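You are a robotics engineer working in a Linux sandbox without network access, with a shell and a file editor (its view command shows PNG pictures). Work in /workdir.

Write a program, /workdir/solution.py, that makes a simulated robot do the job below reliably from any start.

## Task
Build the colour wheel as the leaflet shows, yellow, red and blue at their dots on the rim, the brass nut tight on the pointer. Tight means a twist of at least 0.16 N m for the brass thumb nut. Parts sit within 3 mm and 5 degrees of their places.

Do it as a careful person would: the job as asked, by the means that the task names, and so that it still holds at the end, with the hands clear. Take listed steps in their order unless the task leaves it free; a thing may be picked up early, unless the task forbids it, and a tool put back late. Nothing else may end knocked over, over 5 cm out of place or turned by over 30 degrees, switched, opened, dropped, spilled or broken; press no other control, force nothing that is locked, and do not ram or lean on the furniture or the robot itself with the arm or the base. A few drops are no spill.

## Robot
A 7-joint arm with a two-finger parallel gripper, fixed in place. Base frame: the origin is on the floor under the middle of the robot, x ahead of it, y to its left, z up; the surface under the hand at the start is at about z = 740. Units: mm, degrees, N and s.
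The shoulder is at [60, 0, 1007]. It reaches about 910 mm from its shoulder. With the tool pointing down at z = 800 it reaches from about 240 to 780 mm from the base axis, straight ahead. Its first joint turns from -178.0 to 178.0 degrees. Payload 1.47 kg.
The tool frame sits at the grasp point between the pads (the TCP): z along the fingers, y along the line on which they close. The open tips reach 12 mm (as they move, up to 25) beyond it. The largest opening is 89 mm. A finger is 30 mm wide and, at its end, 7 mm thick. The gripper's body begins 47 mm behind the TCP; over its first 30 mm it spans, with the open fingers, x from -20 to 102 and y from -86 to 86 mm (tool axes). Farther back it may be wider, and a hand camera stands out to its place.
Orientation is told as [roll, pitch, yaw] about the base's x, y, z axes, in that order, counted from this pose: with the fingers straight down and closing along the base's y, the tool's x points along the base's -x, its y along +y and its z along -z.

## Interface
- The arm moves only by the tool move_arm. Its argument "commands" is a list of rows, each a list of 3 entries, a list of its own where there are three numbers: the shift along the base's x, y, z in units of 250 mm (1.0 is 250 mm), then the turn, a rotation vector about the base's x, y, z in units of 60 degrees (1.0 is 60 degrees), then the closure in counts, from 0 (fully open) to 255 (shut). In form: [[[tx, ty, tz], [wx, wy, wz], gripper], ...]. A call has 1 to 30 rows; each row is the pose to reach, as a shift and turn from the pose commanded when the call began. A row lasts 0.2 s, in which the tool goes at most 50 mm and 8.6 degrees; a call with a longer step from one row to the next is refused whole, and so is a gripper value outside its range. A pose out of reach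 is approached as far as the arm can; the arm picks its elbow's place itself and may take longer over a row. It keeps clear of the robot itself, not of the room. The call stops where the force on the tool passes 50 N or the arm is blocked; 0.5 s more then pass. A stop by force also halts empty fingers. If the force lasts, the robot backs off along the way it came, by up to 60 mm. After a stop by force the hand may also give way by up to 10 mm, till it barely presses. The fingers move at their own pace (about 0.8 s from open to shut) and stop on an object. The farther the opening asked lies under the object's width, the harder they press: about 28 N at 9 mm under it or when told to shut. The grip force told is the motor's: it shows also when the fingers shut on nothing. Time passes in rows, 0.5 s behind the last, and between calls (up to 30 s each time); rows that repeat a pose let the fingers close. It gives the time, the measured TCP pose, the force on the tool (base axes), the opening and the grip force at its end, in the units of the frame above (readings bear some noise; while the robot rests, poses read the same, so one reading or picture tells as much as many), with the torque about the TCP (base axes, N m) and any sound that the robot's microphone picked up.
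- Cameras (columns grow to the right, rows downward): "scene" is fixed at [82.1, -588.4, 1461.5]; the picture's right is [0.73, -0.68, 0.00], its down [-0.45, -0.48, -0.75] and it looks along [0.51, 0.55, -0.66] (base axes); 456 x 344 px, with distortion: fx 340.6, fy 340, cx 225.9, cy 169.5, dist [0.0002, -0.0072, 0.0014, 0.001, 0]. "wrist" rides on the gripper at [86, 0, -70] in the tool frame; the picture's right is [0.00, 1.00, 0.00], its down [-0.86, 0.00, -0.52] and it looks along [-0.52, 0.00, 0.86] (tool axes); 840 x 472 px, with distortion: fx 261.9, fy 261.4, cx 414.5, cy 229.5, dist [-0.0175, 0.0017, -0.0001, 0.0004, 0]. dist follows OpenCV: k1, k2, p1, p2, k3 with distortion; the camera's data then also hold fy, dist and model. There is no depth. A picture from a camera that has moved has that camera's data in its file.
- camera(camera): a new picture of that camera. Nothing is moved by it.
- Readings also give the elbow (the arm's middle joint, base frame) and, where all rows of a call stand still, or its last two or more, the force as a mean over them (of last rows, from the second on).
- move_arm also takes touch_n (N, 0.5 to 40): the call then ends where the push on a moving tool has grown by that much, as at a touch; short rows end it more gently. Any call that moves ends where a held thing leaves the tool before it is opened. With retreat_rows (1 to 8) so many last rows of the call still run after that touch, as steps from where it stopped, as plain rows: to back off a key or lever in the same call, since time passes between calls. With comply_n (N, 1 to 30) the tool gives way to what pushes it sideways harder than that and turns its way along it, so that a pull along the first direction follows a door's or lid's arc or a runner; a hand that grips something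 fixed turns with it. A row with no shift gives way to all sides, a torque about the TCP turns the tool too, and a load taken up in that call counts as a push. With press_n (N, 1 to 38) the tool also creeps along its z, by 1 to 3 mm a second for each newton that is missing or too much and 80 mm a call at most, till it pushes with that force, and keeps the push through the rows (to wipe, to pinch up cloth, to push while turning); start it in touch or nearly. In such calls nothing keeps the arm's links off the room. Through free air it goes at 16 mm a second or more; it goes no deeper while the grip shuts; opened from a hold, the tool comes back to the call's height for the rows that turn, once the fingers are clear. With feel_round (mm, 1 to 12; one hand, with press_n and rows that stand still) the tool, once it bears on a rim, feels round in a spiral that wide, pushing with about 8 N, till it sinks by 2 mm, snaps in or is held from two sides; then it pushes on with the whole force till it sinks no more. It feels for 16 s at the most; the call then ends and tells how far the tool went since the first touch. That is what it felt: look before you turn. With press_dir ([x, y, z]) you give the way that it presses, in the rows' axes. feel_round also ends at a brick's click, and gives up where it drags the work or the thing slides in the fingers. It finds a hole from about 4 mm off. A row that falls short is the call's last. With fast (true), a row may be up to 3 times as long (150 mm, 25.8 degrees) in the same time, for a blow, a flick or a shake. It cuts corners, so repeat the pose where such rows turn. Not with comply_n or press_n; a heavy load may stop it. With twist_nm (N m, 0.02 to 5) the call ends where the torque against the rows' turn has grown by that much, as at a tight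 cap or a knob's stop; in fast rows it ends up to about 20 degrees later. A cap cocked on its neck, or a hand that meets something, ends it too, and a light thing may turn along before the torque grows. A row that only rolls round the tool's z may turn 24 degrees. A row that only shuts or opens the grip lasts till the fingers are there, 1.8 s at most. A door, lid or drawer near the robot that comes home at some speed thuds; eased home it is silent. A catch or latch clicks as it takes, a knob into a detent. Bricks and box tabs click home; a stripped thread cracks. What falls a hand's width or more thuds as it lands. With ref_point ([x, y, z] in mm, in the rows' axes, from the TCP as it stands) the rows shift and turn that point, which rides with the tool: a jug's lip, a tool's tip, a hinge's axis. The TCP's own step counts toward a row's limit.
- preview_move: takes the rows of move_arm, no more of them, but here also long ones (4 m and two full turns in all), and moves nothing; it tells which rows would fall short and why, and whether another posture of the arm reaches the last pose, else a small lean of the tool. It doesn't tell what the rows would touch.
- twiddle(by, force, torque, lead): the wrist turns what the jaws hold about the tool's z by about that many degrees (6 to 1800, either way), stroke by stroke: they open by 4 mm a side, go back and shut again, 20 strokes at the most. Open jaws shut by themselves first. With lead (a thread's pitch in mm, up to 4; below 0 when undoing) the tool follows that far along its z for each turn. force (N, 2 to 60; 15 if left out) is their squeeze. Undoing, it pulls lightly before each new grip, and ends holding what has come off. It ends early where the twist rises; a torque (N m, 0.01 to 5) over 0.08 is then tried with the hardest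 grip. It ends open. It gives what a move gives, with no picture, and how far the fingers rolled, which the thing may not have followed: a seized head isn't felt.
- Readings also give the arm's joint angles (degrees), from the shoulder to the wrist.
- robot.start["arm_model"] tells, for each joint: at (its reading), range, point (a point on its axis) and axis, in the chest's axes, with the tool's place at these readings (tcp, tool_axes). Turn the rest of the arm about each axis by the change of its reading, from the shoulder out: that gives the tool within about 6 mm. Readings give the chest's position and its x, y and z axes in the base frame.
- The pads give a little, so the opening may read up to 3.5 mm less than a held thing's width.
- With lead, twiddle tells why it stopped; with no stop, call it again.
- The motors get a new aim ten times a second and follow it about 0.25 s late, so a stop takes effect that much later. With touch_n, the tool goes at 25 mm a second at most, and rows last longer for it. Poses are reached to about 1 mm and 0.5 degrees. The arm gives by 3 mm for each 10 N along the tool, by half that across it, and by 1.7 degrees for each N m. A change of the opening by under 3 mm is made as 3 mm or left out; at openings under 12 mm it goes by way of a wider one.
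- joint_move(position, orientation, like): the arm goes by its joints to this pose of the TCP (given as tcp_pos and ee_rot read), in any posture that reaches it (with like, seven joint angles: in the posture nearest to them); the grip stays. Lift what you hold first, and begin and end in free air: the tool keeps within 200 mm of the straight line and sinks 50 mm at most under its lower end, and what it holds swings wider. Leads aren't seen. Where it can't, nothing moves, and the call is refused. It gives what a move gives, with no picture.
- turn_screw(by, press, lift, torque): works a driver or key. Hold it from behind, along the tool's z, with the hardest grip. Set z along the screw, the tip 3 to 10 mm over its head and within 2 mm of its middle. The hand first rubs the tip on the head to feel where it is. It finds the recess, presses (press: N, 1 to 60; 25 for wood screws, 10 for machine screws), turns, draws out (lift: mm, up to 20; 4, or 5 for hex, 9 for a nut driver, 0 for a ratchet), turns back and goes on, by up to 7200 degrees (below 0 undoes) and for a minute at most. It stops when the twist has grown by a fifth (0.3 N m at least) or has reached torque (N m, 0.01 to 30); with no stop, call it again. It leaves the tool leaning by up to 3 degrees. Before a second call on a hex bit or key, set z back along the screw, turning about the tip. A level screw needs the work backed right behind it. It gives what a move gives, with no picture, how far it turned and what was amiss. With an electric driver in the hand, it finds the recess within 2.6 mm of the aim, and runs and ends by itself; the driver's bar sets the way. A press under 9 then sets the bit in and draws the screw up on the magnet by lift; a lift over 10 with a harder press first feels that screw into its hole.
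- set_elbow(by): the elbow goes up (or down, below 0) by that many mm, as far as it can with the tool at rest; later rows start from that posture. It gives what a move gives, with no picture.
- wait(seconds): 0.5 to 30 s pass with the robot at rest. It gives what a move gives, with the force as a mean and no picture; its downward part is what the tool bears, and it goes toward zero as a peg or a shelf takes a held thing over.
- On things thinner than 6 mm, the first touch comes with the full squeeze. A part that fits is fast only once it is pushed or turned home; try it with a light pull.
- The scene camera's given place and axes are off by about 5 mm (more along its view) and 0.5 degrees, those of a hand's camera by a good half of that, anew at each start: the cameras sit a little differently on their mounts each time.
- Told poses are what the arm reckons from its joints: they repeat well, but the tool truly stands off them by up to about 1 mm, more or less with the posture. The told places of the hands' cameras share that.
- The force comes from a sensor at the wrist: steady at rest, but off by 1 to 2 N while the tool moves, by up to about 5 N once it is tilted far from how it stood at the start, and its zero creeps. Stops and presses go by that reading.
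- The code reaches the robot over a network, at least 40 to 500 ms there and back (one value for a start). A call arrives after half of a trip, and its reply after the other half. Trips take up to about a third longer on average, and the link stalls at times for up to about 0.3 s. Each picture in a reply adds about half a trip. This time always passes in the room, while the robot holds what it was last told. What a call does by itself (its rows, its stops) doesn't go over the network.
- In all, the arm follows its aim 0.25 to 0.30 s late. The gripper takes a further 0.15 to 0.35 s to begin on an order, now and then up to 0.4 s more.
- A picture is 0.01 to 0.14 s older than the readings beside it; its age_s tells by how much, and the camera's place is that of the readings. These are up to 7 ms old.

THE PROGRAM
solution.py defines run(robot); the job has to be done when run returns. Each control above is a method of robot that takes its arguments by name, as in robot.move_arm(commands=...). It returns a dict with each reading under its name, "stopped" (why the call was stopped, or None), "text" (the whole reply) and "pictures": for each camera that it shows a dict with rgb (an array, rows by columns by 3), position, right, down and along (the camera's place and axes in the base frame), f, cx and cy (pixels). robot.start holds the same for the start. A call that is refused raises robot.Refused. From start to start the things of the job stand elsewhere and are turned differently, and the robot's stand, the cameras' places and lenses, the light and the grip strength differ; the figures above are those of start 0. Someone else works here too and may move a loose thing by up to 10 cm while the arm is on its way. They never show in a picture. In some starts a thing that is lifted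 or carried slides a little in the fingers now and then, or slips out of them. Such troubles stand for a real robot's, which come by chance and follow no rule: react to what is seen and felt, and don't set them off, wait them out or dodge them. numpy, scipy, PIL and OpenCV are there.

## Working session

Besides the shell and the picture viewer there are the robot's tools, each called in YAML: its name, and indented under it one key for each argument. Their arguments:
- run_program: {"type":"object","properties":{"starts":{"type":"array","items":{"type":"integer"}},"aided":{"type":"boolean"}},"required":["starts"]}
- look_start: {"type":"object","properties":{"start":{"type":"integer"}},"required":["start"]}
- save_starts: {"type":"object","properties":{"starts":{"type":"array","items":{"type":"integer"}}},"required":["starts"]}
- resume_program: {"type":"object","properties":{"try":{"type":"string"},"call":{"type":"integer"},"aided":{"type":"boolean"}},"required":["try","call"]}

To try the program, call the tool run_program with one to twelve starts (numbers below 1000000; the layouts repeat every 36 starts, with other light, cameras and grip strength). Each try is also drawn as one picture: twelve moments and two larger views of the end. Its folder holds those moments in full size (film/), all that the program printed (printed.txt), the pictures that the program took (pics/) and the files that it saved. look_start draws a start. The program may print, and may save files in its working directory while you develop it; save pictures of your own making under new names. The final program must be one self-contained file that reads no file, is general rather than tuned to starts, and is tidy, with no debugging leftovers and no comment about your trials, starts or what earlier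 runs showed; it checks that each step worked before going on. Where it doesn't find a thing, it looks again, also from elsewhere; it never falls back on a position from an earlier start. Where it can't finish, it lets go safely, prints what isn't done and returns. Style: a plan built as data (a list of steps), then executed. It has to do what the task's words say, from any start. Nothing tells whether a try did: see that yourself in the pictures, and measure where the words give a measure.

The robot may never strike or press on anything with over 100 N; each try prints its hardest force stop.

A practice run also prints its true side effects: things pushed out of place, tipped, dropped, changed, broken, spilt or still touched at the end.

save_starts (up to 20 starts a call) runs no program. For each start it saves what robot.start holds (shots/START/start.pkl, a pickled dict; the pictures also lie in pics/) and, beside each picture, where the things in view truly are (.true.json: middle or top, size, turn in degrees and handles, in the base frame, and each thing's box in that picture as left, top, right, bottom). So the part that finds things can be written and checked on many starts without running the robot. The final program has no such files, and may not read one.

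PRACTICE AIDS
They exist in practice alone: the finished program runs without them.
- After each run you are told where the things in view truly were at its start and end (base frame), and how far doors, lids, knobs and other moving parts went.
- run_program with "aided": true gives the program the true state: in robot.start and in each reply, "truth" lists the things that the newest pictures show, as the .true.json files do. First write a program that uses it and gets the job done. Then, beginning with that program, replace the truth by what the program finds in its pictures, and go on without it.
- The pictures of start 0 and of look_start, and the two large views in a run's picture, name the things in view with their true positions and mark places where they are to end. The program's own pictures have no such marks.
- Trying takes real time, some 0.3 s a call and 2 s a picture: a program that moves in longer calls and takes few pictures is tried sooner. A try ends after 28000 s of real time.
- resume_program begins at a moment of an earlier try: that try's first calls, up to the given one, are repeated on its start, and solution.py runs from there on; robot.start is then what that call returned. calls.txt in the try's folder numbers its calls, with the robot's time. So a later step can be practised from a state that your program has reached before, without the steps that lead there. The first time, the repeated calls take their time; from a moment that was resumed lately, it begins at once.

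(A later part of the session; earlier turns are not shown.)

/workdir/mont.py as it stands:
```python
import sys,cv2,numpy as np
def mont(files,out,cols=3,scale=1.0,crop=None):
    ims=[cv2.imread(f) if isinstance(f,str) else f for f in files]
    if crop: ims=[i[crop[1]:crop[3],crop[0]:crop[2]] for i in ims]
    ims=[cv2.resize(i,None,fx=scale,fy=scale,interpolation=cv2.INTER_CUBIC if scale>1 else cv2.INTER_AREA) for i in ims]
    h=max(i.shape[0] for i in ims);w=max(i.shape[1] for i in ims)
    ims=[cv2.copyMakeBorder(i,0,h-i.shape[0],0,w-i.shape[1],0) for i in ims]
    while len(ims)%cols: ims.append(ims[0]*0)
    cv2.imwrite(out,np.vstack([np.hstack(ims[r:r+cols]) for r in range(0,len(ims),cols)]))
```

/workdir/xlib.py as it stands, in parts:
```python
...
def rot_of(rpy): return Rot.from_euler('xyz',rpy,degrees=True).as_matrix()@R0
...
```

View /workdir/v/a.png

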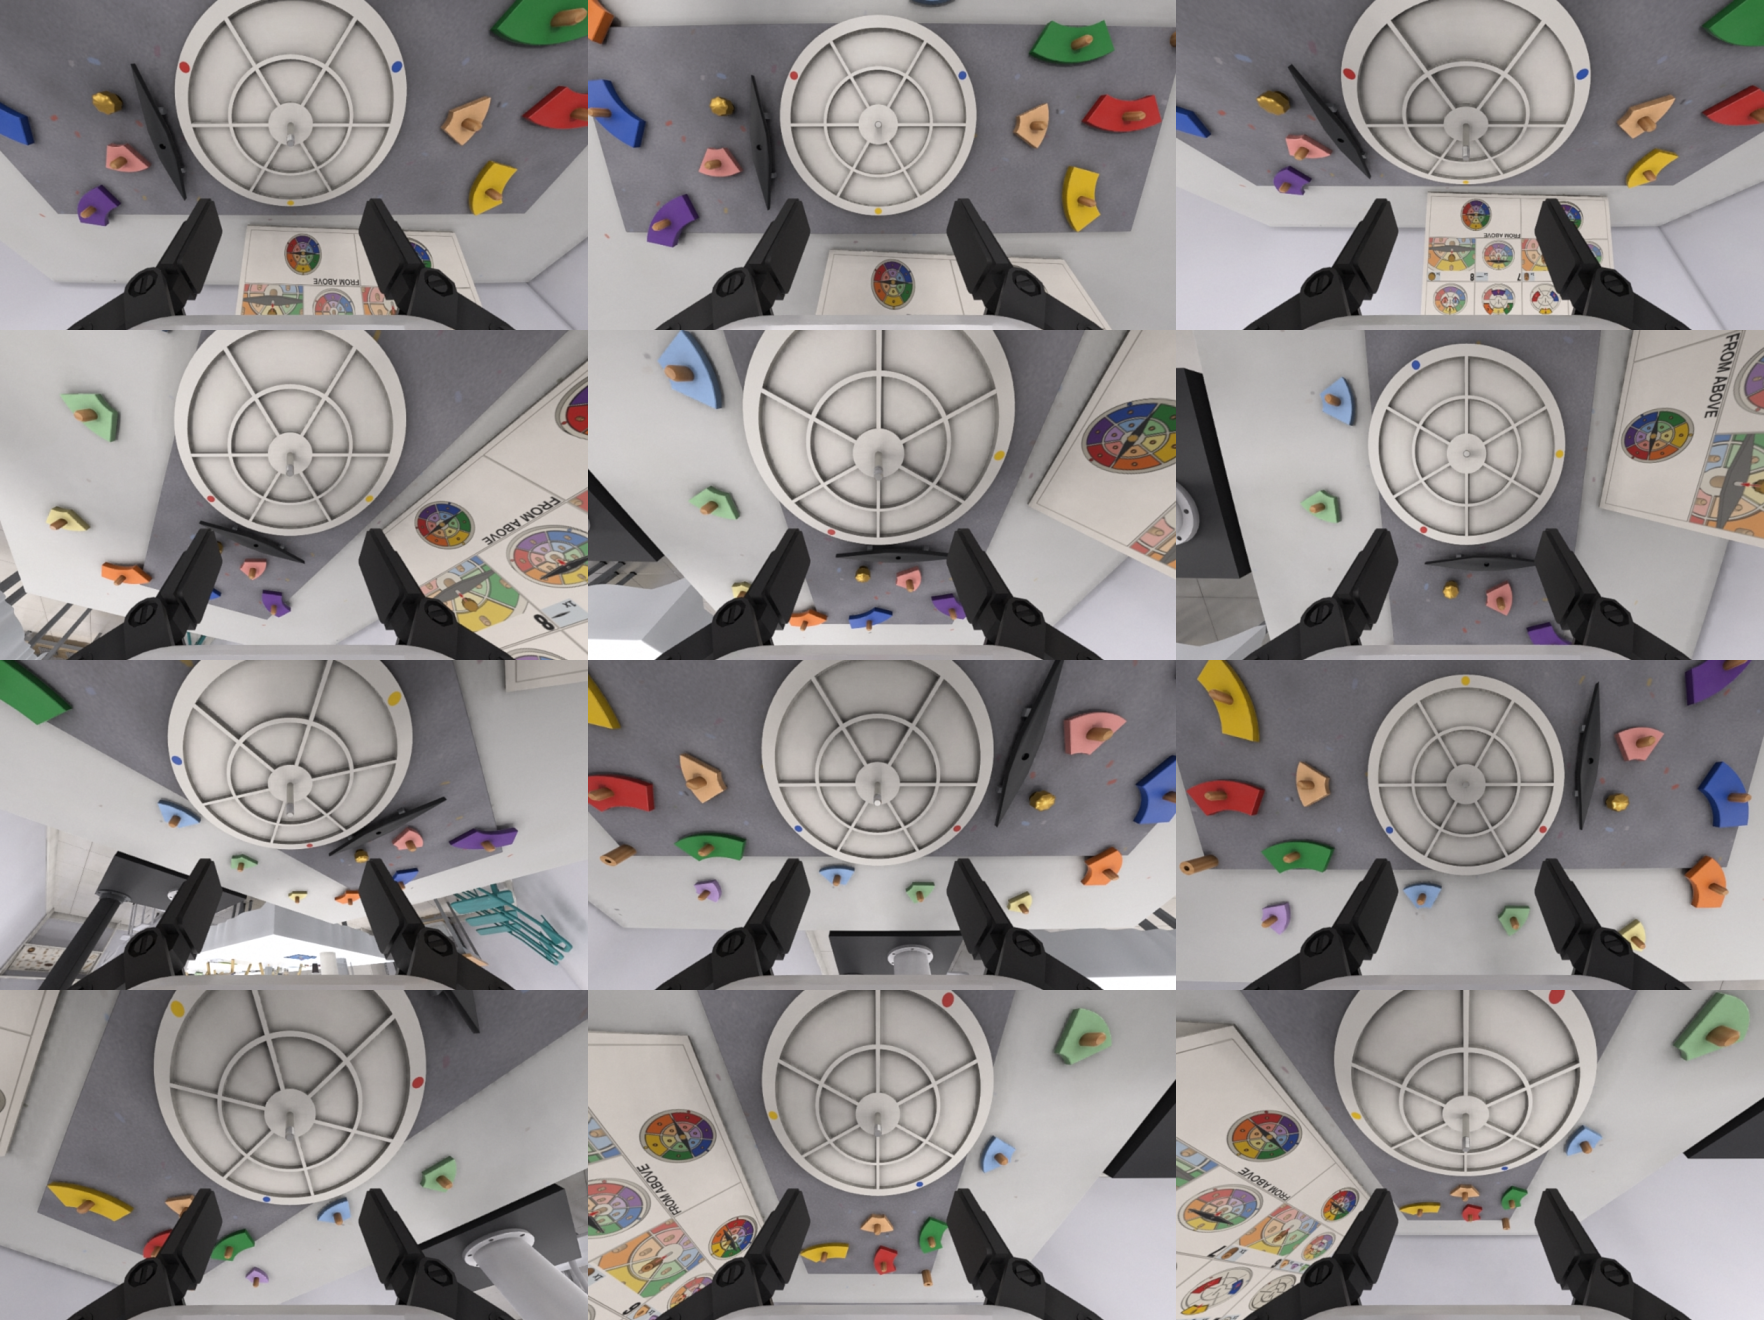

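View /workdir/v/b.png

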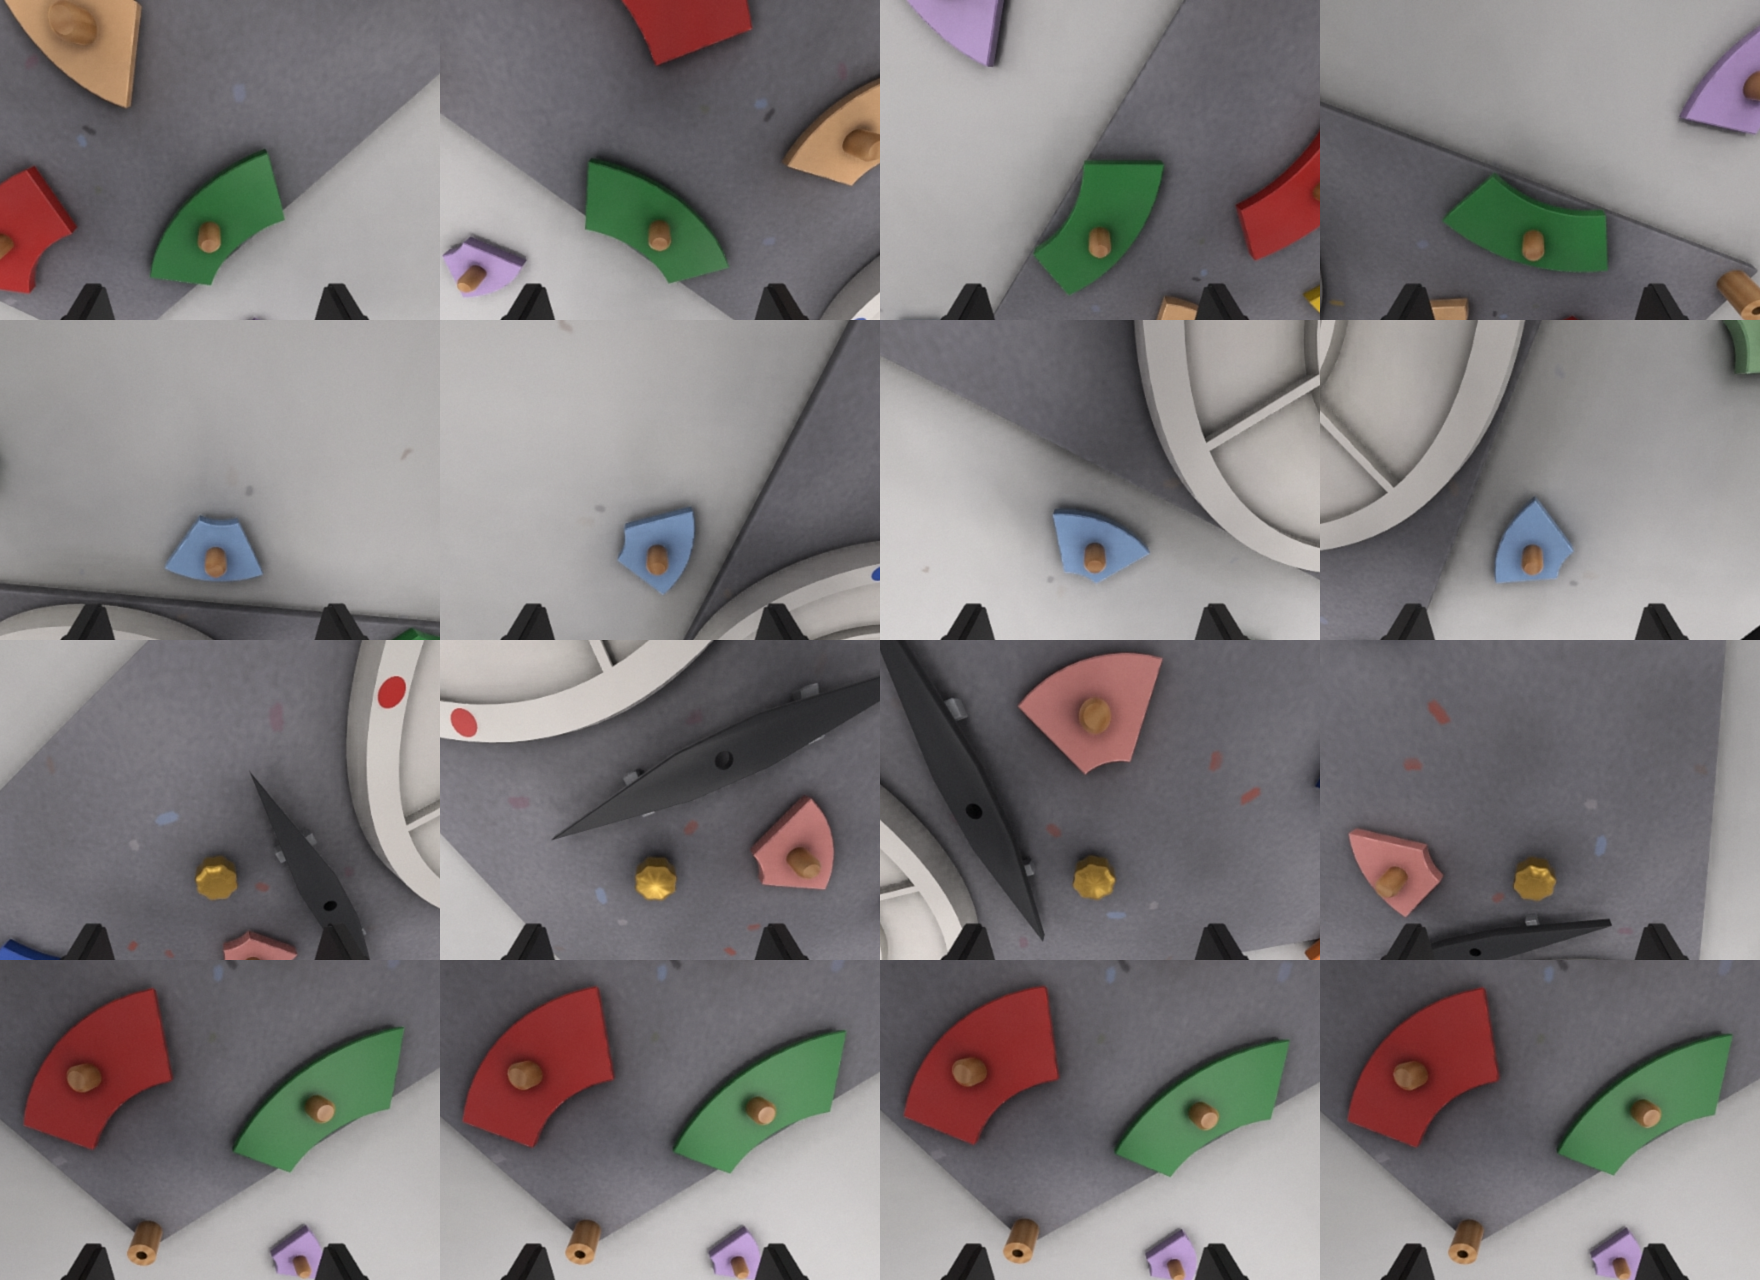

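```bash
cd /workdir; cat > fitlib.py <<'E'
import numpy as np, cv2, pickle
from scipy.spatial.transform import Rotation as Rot
from scipy.ndimage import map_coordinates
from scipy.optimize import least_squares
from xlib import rot_of
def load(p): return pickle.load(open(p,'rb'))
def axes(c):
    M=np.array([c['right'],c['down'],c['along']]).T
    u,_,vt=np.linalg.svd(M);return u@vt
class V:
    def __init__(s,d):
        c=d['pic'];s.c=c;s.A=axes(c);s.o=np.array(c['position'],float);s.rgb=c['rgb'].astype(np.float32)
        s.gray=cv2.GaussianBlur(s.rgb.mean(2),(0,0),0.6);s.col=cv2.GaussianBlur(s.rgb,(0,0),0.6);s.d=d
    def pose(s,he):
        A=s.A@Rot.from_rotvec(he[3:6],degrees=True).as_matrix();return s.o+s.A@he[:3],A
    def proj(s,P,he):
        o,A=s.pose(he);q=(P-o)@A;x=q[:,0]/q[:,2];y=q[:,1]/q[:,2];k1,k2,p1,p2,k3=s.c['dist'];r2=x*x+y*y
        g=1+r2*(k1+r2*(k2+r2*k3));xd=x*g+2*p1*x*y+p2*(r2+2*x*x);yd=y*g+p1*(r2+2*y*y)+2*p2*x*y
        sc=1+(he[6] if len(he)>6 else 0)/100;du,dv=(he[7:9] if len(he)>8 else (0,0))
        return np.c_[sc*s.c['f']*xd+s.c['cx']+du,sc*s.c['fy']*yd+s.c['cy']+dv]
    def rect(s,centre,half,res,he=np.zeros(6)):
        g=np.arange(-half,half,res);X,Y=np.meshgrid(g,g)
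        P=np.c_[centre[0]-Y.ravel(),centre[1]-X.ravel(),np.full(X.size,centre[2])]
        uv=s.proj(P,he).astype(np.float32).reshape(len(g),len(g),2)
        return cv2.remap(s.c['rgb'],uv[...,0],uv[...,1],cv2.INTER_CUBIC)
E
cat > f1.py <<'E'
from fitlib import *
vs=[V(load(f'runs/005_start4/d{k:02d}.pkl')) for k in range(12)]
for v in vs[:3]:
    R=rot_of(v.d['rot']);print(R.T@(v.o-v.d['tcp']),np.round(R.T@v.A,4).tolist())
def model(g):
    # returns points, outward(dark) dirs
    cx,cy,z,yaw,Ro,Ri,r1,r0,rh,w,dz=g
    P=[];N=[];I=[]
    def circ(r,sg,n,i,zz):
        a=np.radians(np.concatenate([np.linspace(-22,22,n)+60*k for k in range(6)])+yaw)
        P.append(np.c_[cx+r*np.cos(a),cy+r*np.sin(a),0*a+zz]);N.append(sg*np.c_[np.cos(a),np.sin(a),0*a]);I.append(0*a+i)
    circ(Ro,1,12,0,z);circ(Ri,-1,12,1,z);circ(r1,1,8,2,z+dz);circ(r0,-1,8,3,z+dz);circ(rh,1,4,4,z+dz)
    for k in range(6):
        a=np.radians(yaw+30+60*k);e=np.array([np.cos(a),np.sin(a),0]);n=np.array([-e[1],e[0],0]);r=np.r_[np.linspace(32,64,6),np.linspace(80,114,6)]
        for sg in(-1,1):
            P.append(np.array([cx,cy,z+dz])+r[:,None]*e+sg*w*n);N.append(np.tile(sg*n,(12,1)));I.append(0*r+5)
    return np.vstack(P),np.vstack(N),np.concatenate(I)
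def find(v,he,g,rng):
    P,N,I=model(g);uv=v.proj(P,he);T=np.cross(N,[0,0,1.]);t=v.proj(P+T*.5,he)-uv;t/=np.linalg.norm(t,axis=1)[:,None]
    n=np.c_[-t[:,1],t[:,0]];n*=np.sign(((v.proj(P+N*.5,he)-uv)*n).sum(1))[:,None]
    s=np.arange(-rng,rng+.01,.25);Q=uv[:,None]+s[None,:,None]*n[:,None]
    pr=sum(map_coordinates(v.gray,[(Q+k*t[:,None])[...,1],(Q+k*t[:,None])[...,0]],order=3,prefilter=False) for k in(-1.5,0,1.5))/3
    gr=-np.gradient(pr,.25,axis=1);j=gr[:,1:-1].argmax(1)+1;i=np.arange(len(j));a,b,c=gr[i,j-1],gr[i,j],gr[i,j+1]
    off=s[j]+.25*np.clip(.5*(a-c)/(a-2*b+c-1e-9),-1,1)
    ok=(b>3)&(j>1)&(j<len(s)-2)&(uv[:,1]>6)&(uv[:,1]<280)
    return ok,uv+off[:,None]*n,n
g=np.array([575,90,770,0,135,121,74,70,26,1.7,0.]);he=np.zeros(9)
for mode,rng in[(0,6),(0,4),(0,3),(0,2),(0,2),(1,2),(1,2),(2,2),(2,2)]:
    M=[find(v,he,g,rng) for v in vs]
    def res(x,sep=False):
        P,_,I=model(x[:11]);out=[]
        for k,(v,(ok,q,n)) in enumerate(zip(vs,M)):
            h=x[11:20].copy()
            if mode<1: h[6:]=0
            if mode==2: h[:6]+=x[20+6*k:26+6*k]
            out.append(((v.proj(P,h)-q)*n).sum(1)[ok])
        if sep: return out
        if mode==2: out.append(x[20:]/np.tile([.3,.3,.3,.05,.05,.05],12)*.5)
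        return np.concatenate(out)
    x=np.r_[g,he,np.zeros(72 if mode==2 else 0)]
    r=least_squares(res,x,loss='soft_l1',f_scale=.3);g=r.x[:11];he=r.x[11:20]
    print(mode,np.round(g,2),np.round(he,2),np.round([np.median(abs(o)) for o in res(r.x,True)],2))
print(np.round(r.x[20:].reshape(12,6),2))
np.save('he5.npy',he)
from mont import mont
mont([v.rect([g[0],g[1],g[2]],145,.35,he)[:,:,::-1].copy() for v in (vs[1],vs[4])],'v/a.png',2)
E
python3 f1.py
```

```text
[ 85.9406819   -1.4        -68.80043019] [[-0.0004, -0.8556, -0.5176], [1.0, 0.0003, -0.0014], [0.0014, -0.5176, 0.8556]]
[ 86.42340566  -0.8        -69.42834402] [[0.0008, -0.8569, -0.5155], [1.0, 0.0005, 0.0007], [-0.0003, -0.5155, 0.8569]]
[ 86.30963114  -0.49474782 -69.79643828] [[0.0015, -0.8577, -0.5142], [1.0, 0.0009, 0.0014], [-0.0008, -0.5142, 0.8577]]
0 [ 5.7449e+02  8.9320e+01  7.7179e+02  1.6000e-01  1.3486e+02  1.2060e+02
  7.4880e+01  7.0820e+01  2.6960e+01  2.0000e+00 -4.7000e-01] [-0.13 -2.39  1.05 -0.03  0.12 -0.05  0.    0.    0.  ] [0.16 0.11 0.31 0.13 0.19 0.11 0.17 0.1  0.09 0.16 0.12 0.12]
0 [ 5.7448e+02  8.9310e+01  7.7173e+02  1.5000e-01  1.3490e+02  1.2063e+02
  7.4930e+01  7.0770e+01  2.7000e+01  2.0100e+00 -1.9000e-01] [-0.1  -2.14  1.11  0.03  0.12 -0.04  0.    0.    0.  ] [0.16 0.1  0.32 0.11 0.17 0.1  0.18 0.08 0.08 0.15 0.09 0.11]
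0 [ 5.7448e+02  8.9310e+01  7.7173e+02  1.5000e-01  1.3490e+02  1.2063e+02
  7.4930e+01  7.0770e+01  2.7000e+01  2.0100e+00 -1.9000e-01] [-0.1  -2.14  1.11  0.03  0.12 -0.04  0.    0.    0.  ] [0.16 0.1  0.32 0.11 0.18 0.1  0.18 0.08 0.08 0.15 0.09 0.11]
0 [ 5.7448e+02  8.9310e+01  7.7173e+02  1.5000e-01  1.3490e+02  1.2063e+02
  7.4930e+01  7.0770e+01  2.7000e+01  2.0100e+00 -1.9000e-01] [-0.1  -2.14  1.11  0.03  0.12 -0.04  0.    0.    0.  ] [0.15 0.1  0.32 0.11 0.17 0.1  0.18 0.08 0.08 0.15 0.1  0.1 ]
0 [ 5.7448e+02  8.9310e+01  7.7173e+02  1.5000e-01  1.3490e+02  1.2063e+02
  7.4930e+01  7.0770e+01  2.7000e+01  2.0100e+00 -1.9000e-01] [-0.1  -2.14  1.11  0.03  0.12 -0.04  0.    0.    0.  ] [0.15 0.1  0.32 0.11 0.17 0.1  0.18 0.08 0.08 0.15 0.1  0.1 ]
1 [5.7448e+02 8.9310e+01 7.7125e+02 1.3000e-01 1.3402e+02 1.1983e+02
 7.4300e+01 7.0180e+01 2.6770e+01 1.9900e+00 2.3000e-01] [-0.17 -2.38  1.68  0.03  0.07 -0.02  0.65 -0.29  0.15] [0.15 0.09 0.31 0.11 0.18 0.1  0.16 0.08 0.07 0.14 0.11 0.08]
1 [5.7448e+02 8.9310e+01 7.7125e+02 1.3000e-01 1.3401e+02 1.1983e+02
 7.4300e+01 7.0180e+01 2.6770e+01 2.0000e+00 2.3000e-01] [-0.17 -2.38  1.68  0.03  0.07 -0.02  0.65 -0.29  0.16] [0.14 0.09 0.31 0.11 0.19 0.1  0.16 0.08 0.07 0.14 0.1  0.08]
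2 [5.7452e+02 8.9300e+01 7.7080e+02 6.0000e-02 1.3304e+02 1.1896e+02
 7.3700e+01 6.9600e+01 2.6550e+01 1.9800e+00 4.5000e-01] [-0.18 -2.95  2.24 -0.11  0.04  0.05  1.28 -0.42  0.69] [0.06 0.06 0.06 0.06 0.05 0.06 0.07 0.06 0.05 0.05 0.05 0.06]
2 [5.7451e+02 8.9300e+01 7.7080e+02 6.0000e-02 1.3303e+02 1.1896e+02
 7.3690e+01 6.9600e+01 2.6540e+01 1.9800e+00 4.5000e-01] [-0.18 -2.95  2.25 -0.11  0.04  0.05  1.29 -0.43  0.7 ] [0.06 0.06 0.06 0.06 0.06 0.06 0.07 0.06 0.05 0.06 0.05 0.06]
[[ 0.11 -0.04 -0.11 -0.    0.01 -0.01]
 [ 0.04  0.11  0.09  0.01  0.    0.  ]
 [-0.34 -0.05 -0.1  -0.01 -0.01 -0.01]
 [ 0.05  0.01 -0.01 -0.01  0.02  0.01]
 [ 0.14  0.03 -0.02 -0.03  0.01  0.03]
 [ 0.02 -0.03 -0.08  0.01 -0.02  0.  ]
 [-0.13  0.08  0.16  0.02 -0.01 -0.  ]
 [-0.08 -0.03  0.04  0.01 -0.    0.01]
 [ 0.06 -0.07  0.01 -0.    0.01 -0.  ]
 [ 0.03  0.03  0.06 -0.03  0.01  0.  ]
 [-0.12 -0.03 -0.02  0.   -0.01 -0.  ]
 [ 0.05  0.    0.    0.02 -0.01 -0.02]]
```

View /workdir/v/a.png

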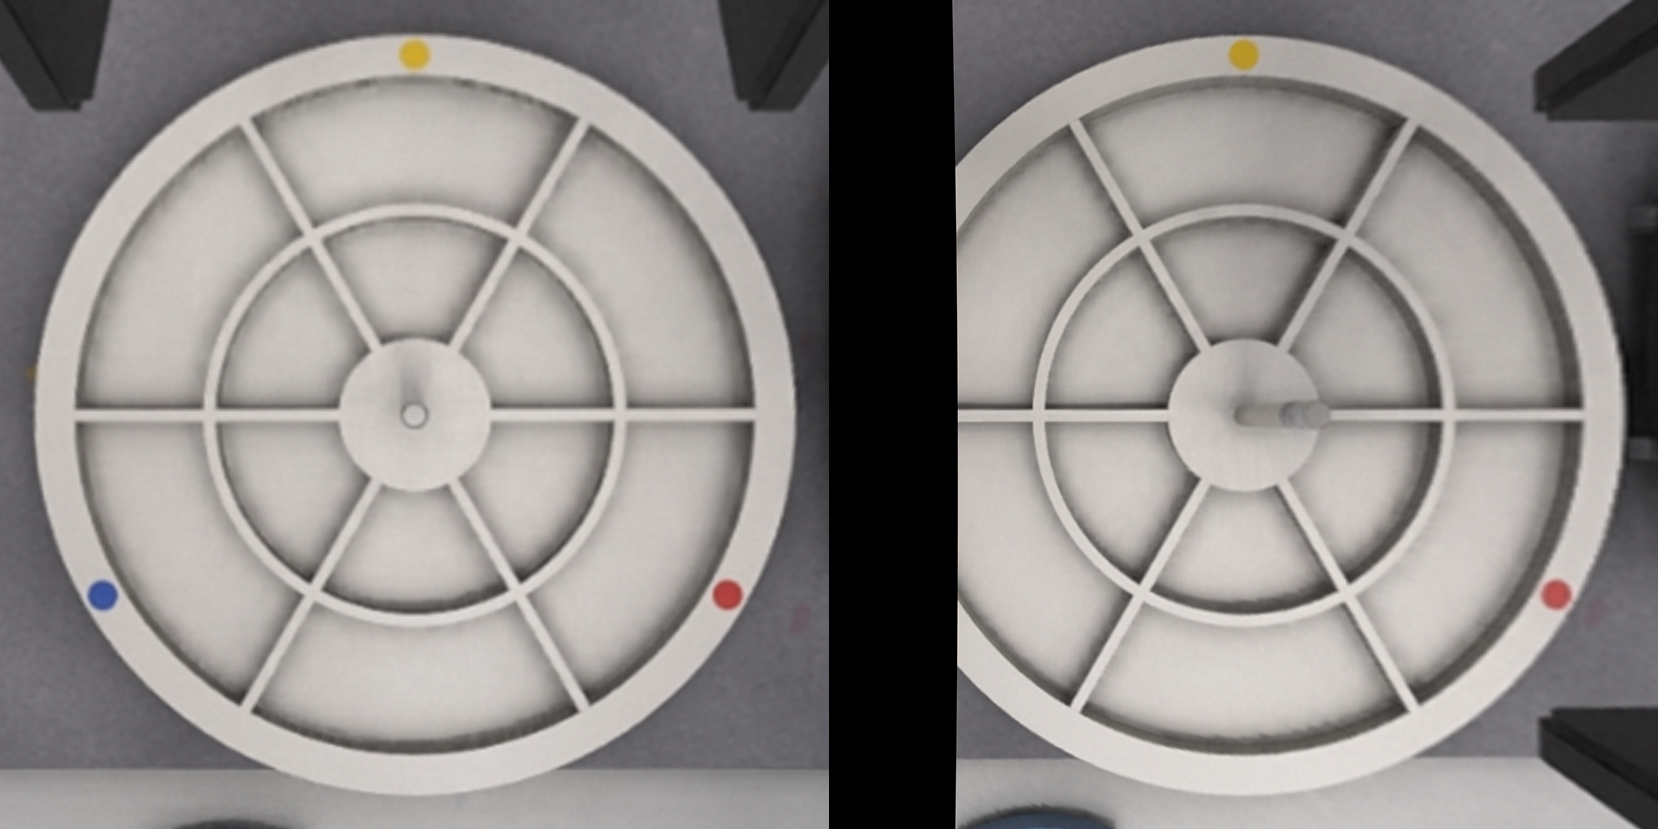

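```bash
cd /workdir; python3 -c "
from mont import *
d='runs/005_start4/'
def cr(n,x,y,h=60): return cv2.resize(cv2.imread(d+n+'.png')[max(0,y-h):y+h,x-h:x+h],(480,480),interpolation=cv2.INTER_CUBIC)
mont([cr('lg0',415,220,80),cr('lg3',410,220,90),cr('pb0',414,230),cr('pb2',414,230),cr('nut0',416,240,30),cr('nut1',416,240,30),cr('sl0',345,282,30),cr('nut1',480,120,60),cr('d02',414,190,40),cr('d06',414,190,40),cr('d04',414,190,40),cr('nut2',414,70,80)],'v/a.png',4)
mont([d+f'g{g}.png' for g in (120,190,215,255)],'v/b.png',2)
"
```

```text
(no output)
```

View /workdir/v/a.png

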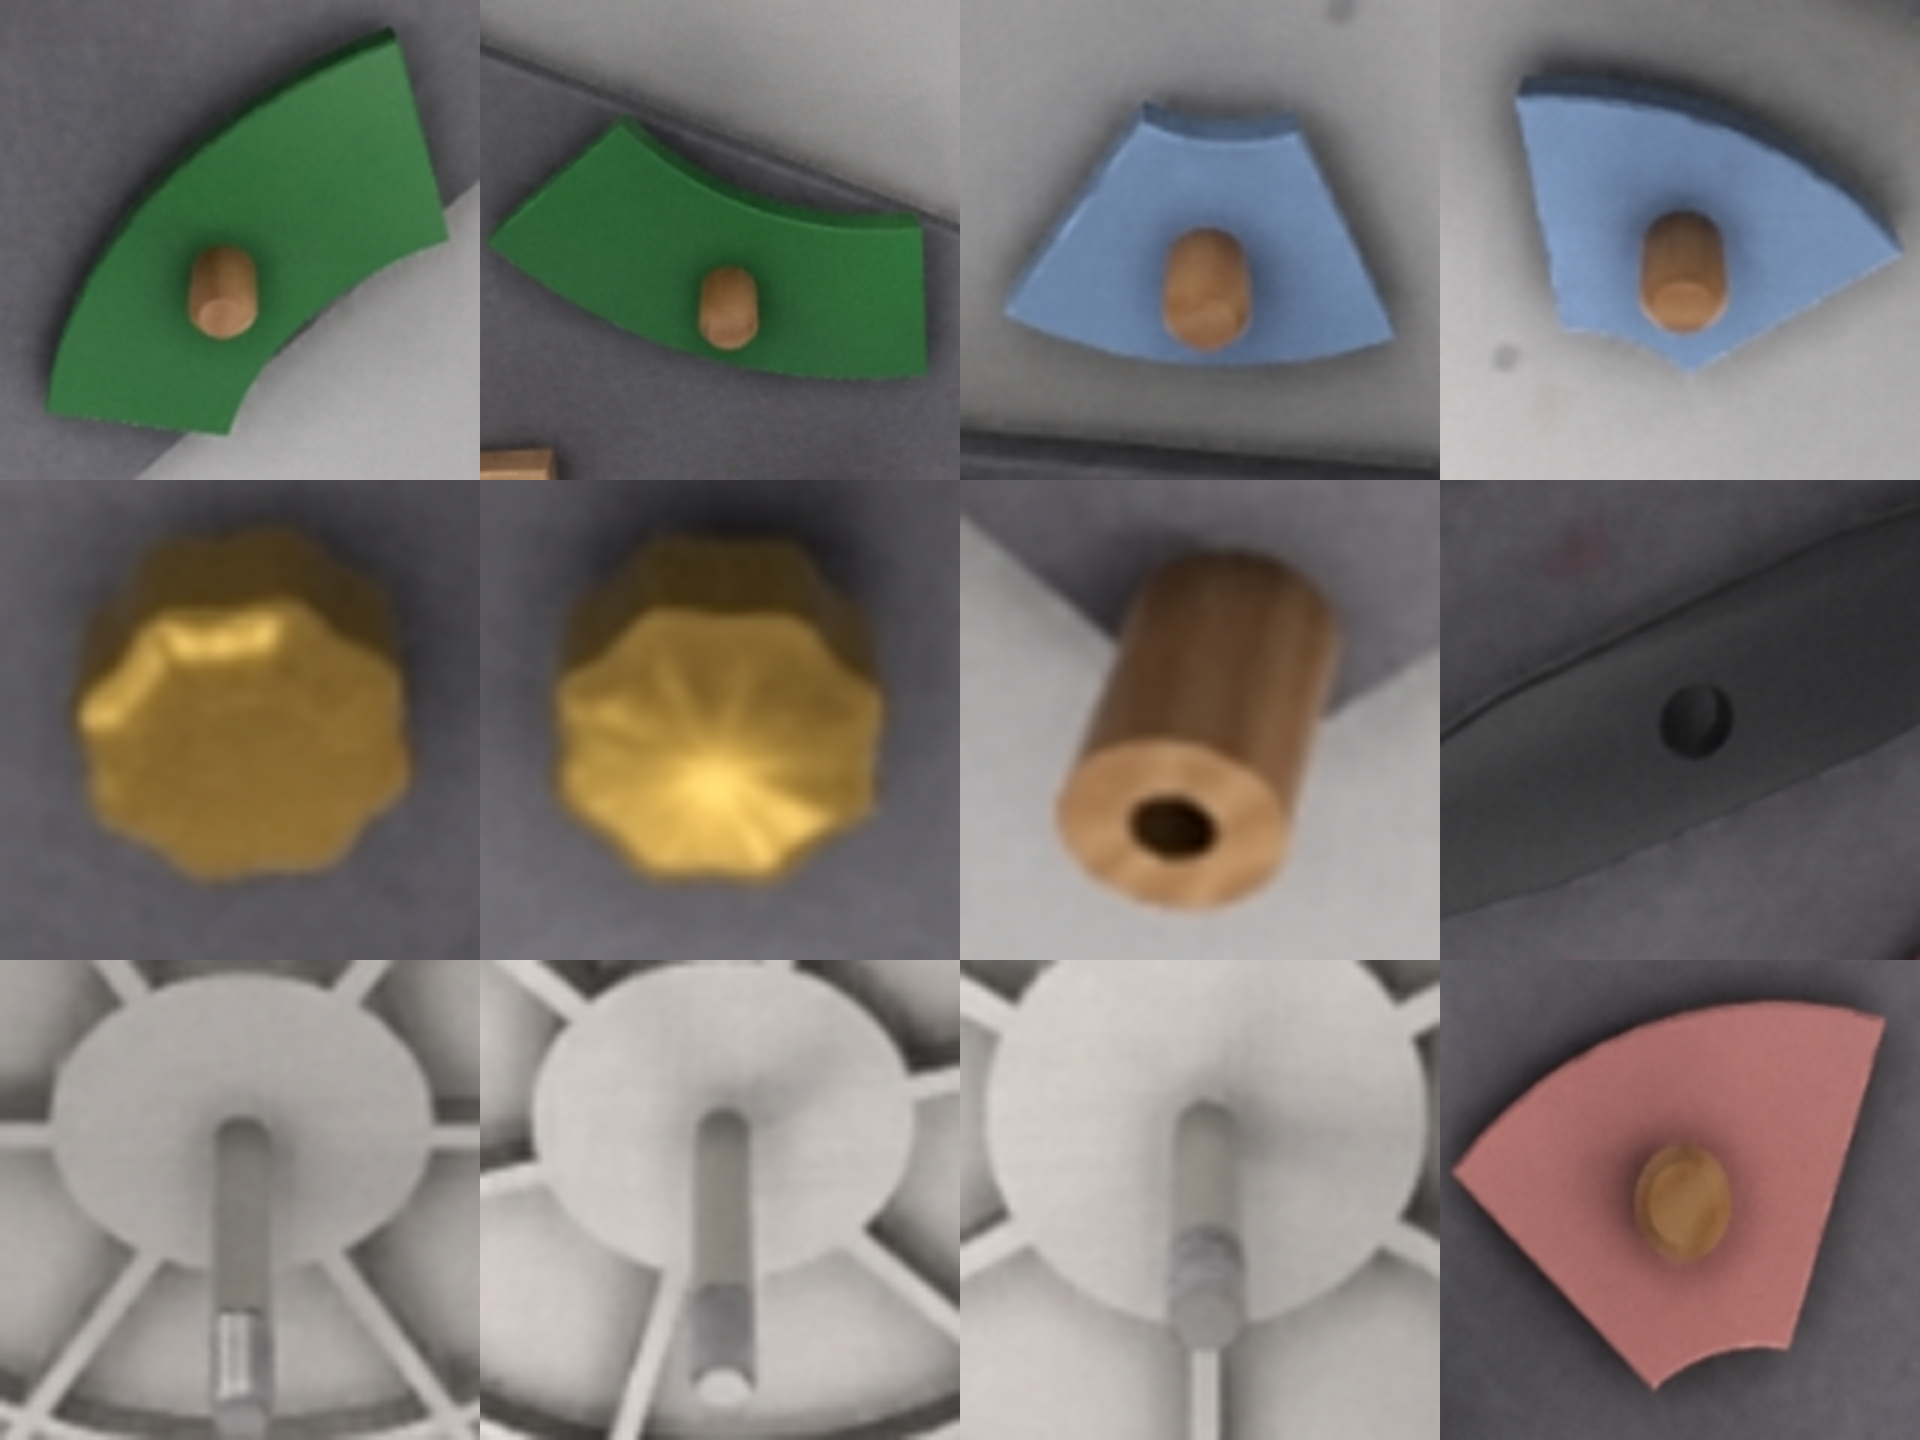

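```bash
cd /workdir; cat > f2.py <<'E'
from fitlib import *
from mont import mont
import sys
he=np.array([-0.1,-2.14,1.11,0.03,0.12,-0.04])
def outline(r0,r1,d):
    P=[];N=[]
    for r,sg,n in((r0,-1,12),(r1,1,24)):
        am=np.pi/6-np.arcsin(d/r);a=np.linspace(-am,am,n+2)[1:-1]*.96;e=np.c_[np.cos(a),np.sin(a)];P.append(r*e);N.append(sg*e)
    for sg in(-1,1):
        e=np.array([np.cos(np.pi/6),sg*.5]);n=np.array([-.5,sg*np.cos(np.pi/6)]);t=np.linspace(r0+3,r1-3,12)
        P.append(t[:,None]*e-d*n);N.append(np.tile(n,(12,1)))
    return np.vstack(P),np.vstack(N)
def run(names,c,yaw,g0):
    vs=[V(load(f'runs/005_start4/{n}.pkl')) for n in names]
    # g: x,y,z0,yaw,r0,r1,d,h,rk,kr,ktop,cham
    def model(g,v):
        x,y,zt,yaw,r0,r1,d,h,rk,kr,kt,ch=g;R=Rot.from_euler('z',yaw,degrees=True).as_matrix();o=v.pose(he)[0]
        P,N=outline(r0,r1,d);P=np.c_[P-[g0[4],0],np.zeros(len(P))]@R.T+[x,y,zt];N=np.c_[N,0*N[:,0]]@R.T
        B=P-[0,0,h]
        k=np.array([rk-g0[4],0,0])@R.T+[x,y,zt];az=np.arctan2(*(o-k)[1::-1]);D=np.hypot(*(o-k)[:2]);t=np.arccos(kr/D)
        KP=[];KN=[];KT=[]
        for a in np.linspace(-t,t,9)*.8+az: e=np.array([np.cos(a),np.sin(a),0]);KP.append(k+kr*e);KN.append(e);KT.append(np.cross(e,[0,0,1]))
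        for a in (az-t,az+t):
            for z in np.linspace(4,14,4): e=np.array([np.cos(a),np.sin(a),0]);KP.append(k+kr*e+[0,0,z]);KN.append(e);KT.append([0,0,1])
        for a in np.linspace(-1,1,9)*1.+az+np.pi: e=np.array([np.cos(a),np.sin(a),0]);KP.append(k+(kr-ch)*e+[0,0,kt]);KN.append(e);KT.append(np.cross(e,[0,0,1]))
        T=np.cross(N,[0,0,1.])
        return np.vstack([P,B,KP]),np.vstack([N,N,KN]),np.vstack([T,T,KT]),len(P),((o-P)*N).sum(1)>0
    def find(v,g,rng):
        P,N,T,m,front=model(g,v);uv=v.proj(P,he);t=v.proj(P+T*.5,he)-uv;t/=np.linalg.norm(t,axis=1)[:,None]
        n=np.c_[-t[:,1],t[:,0]];n*=np.sign(((v.proj(P+N*.5,he)-uv)*n).sum(1))[:,None]
        w=abs(((uv[:m]-uv[m:2*m])*n[:m]).sum(1))
        s=np.arange(-rng,rng+.01,.25);Q=uv[:,None]+s[None,:,None]*n[:,None]
        pr=np.stack([sum(map_coordinates(v.col[...,ch],[(Q+k*t[:,None])[...,1],(Q+k*t[:,None])[...,0]],order=3,prefilter=False) for k in(-1,0,1))/3 for ch in range(3)],-1)
        pc=pr/(pr.sum(-1,keepdims=True)+30)*300
        gr=np.linalg.norm(np.gradient(pr,.25,axis=1),axis=-1);gc=np.linalg.norm(np.gradient(pc,.25,axis=1),axis=-1);gr[m:2*m]=gc[m:2*m]
        j=gr[:,1:-1].argmax(1)+1;i=np.arange(len(j));a,b,c=gr[i,j-1],gr[i,j],gr[i,j+1]
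        off=s[j]+.25*np.clip(.5*(a-c)/(a-2*b+c-1e-9),-1,1)
        ok=(b>3)&(j>1)&(j<len(s)-2)&(uv[:,1]>6)&(uv[:,1]<285)
        ok[:m]&=~front|(w>3);ok[m:2*m]&=front&(w>3)
        return ok,uv+off[:,None]*n,n
    g=np.array([*c,yaw,*g0[:4],*g0[4:]],float)
    for rng in (6,5,4,3,2,2,2,2):
        M=[find(v,g,rng) for v in vs]
        def res(x): return np.concatenate([((v.proj(model(np.r_[x[:11],g[11]],v)[0],he)-q)*n).sum(1)[ok] for v,(ok,q,n) in zip(vs,M)])
        r=least_squares(res,g[:11],loss='soft_l1',f_scale=.3);g[:11]=r.x
    print(names,np.round(g,2).tolist(),np.median(abs(r.fun)))
    ims=[]
    for v,(ok,q,n) in zip(vs,M):
        uv=v.proj(model(g,v)[0],he);cc=uv.mean(0).astype(int);x0,y0=cc[0]-80,max(0,cc[1]-80)
        im=cv2.resize(v.c['rgb'][y0:y0+160,x0:x0+160,::-1],None,fx=3,fy=3,interpolation=cv2.INTER_CUBIC)
        for p in uv[ok]: cv2.circle(im,tuple(((p-[x0,y0]+.5)*3-.5).round().astype(int).tolist()),1,(0,0,255),-1)
        ims.append(im)
    return ims
ims=run([f'lg{k}' for k in range(4)],[466,359,757],2,[76,119.5,3,8,96,7,19,2])
ims+=run([f'pb{k}' for k in range(4)],[390,164,748],2,[28,70,3,8,50,7,19,2])
ims+=run([f'pg{k}' for k in range(4)],[343,8,748],-121,[28,70,3,8,50,7,19,2])
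mont(ims,'v/a.png',4)
E
python3 f2.py
```

```text
['lg0', 'lg1', 'lg2', 'lg3'] [464.09, 358.24, 758.4, 1.57, 76.35, 120.2, 3.09, 7.67, 98.48, 6.38, 17.98, 2.0] 0.22605010198088862
['pb0', 'pb1', 'pb2', 'pb3'] [391.71, 163.64, 749.14, 2.19, 26.09, 68.04, 1.79, 8.07, 47.23, 6.24, 17.88, 2.0] 0.22993955947323022
['pg0', 'pg1', 'pg2', 'pg3'] [342.82, 7.39, 749.0, -120.67, 28.71, 70.68, 3.12, 8.14, 49.59, 6.31, 17.79, 2.0] 0.18462411498137435/workdir/f2.py:8: RuntimeWarning: invalid value encountered in arcsin
  am=np.pi/6-np.arcsin(d/r);a=np.linspace(-am,am,n+2)[1:-1]*.96;e=np.c_[np.cos(a),np.sin(a)];P.append(r*e);N.append(sg*e)
```

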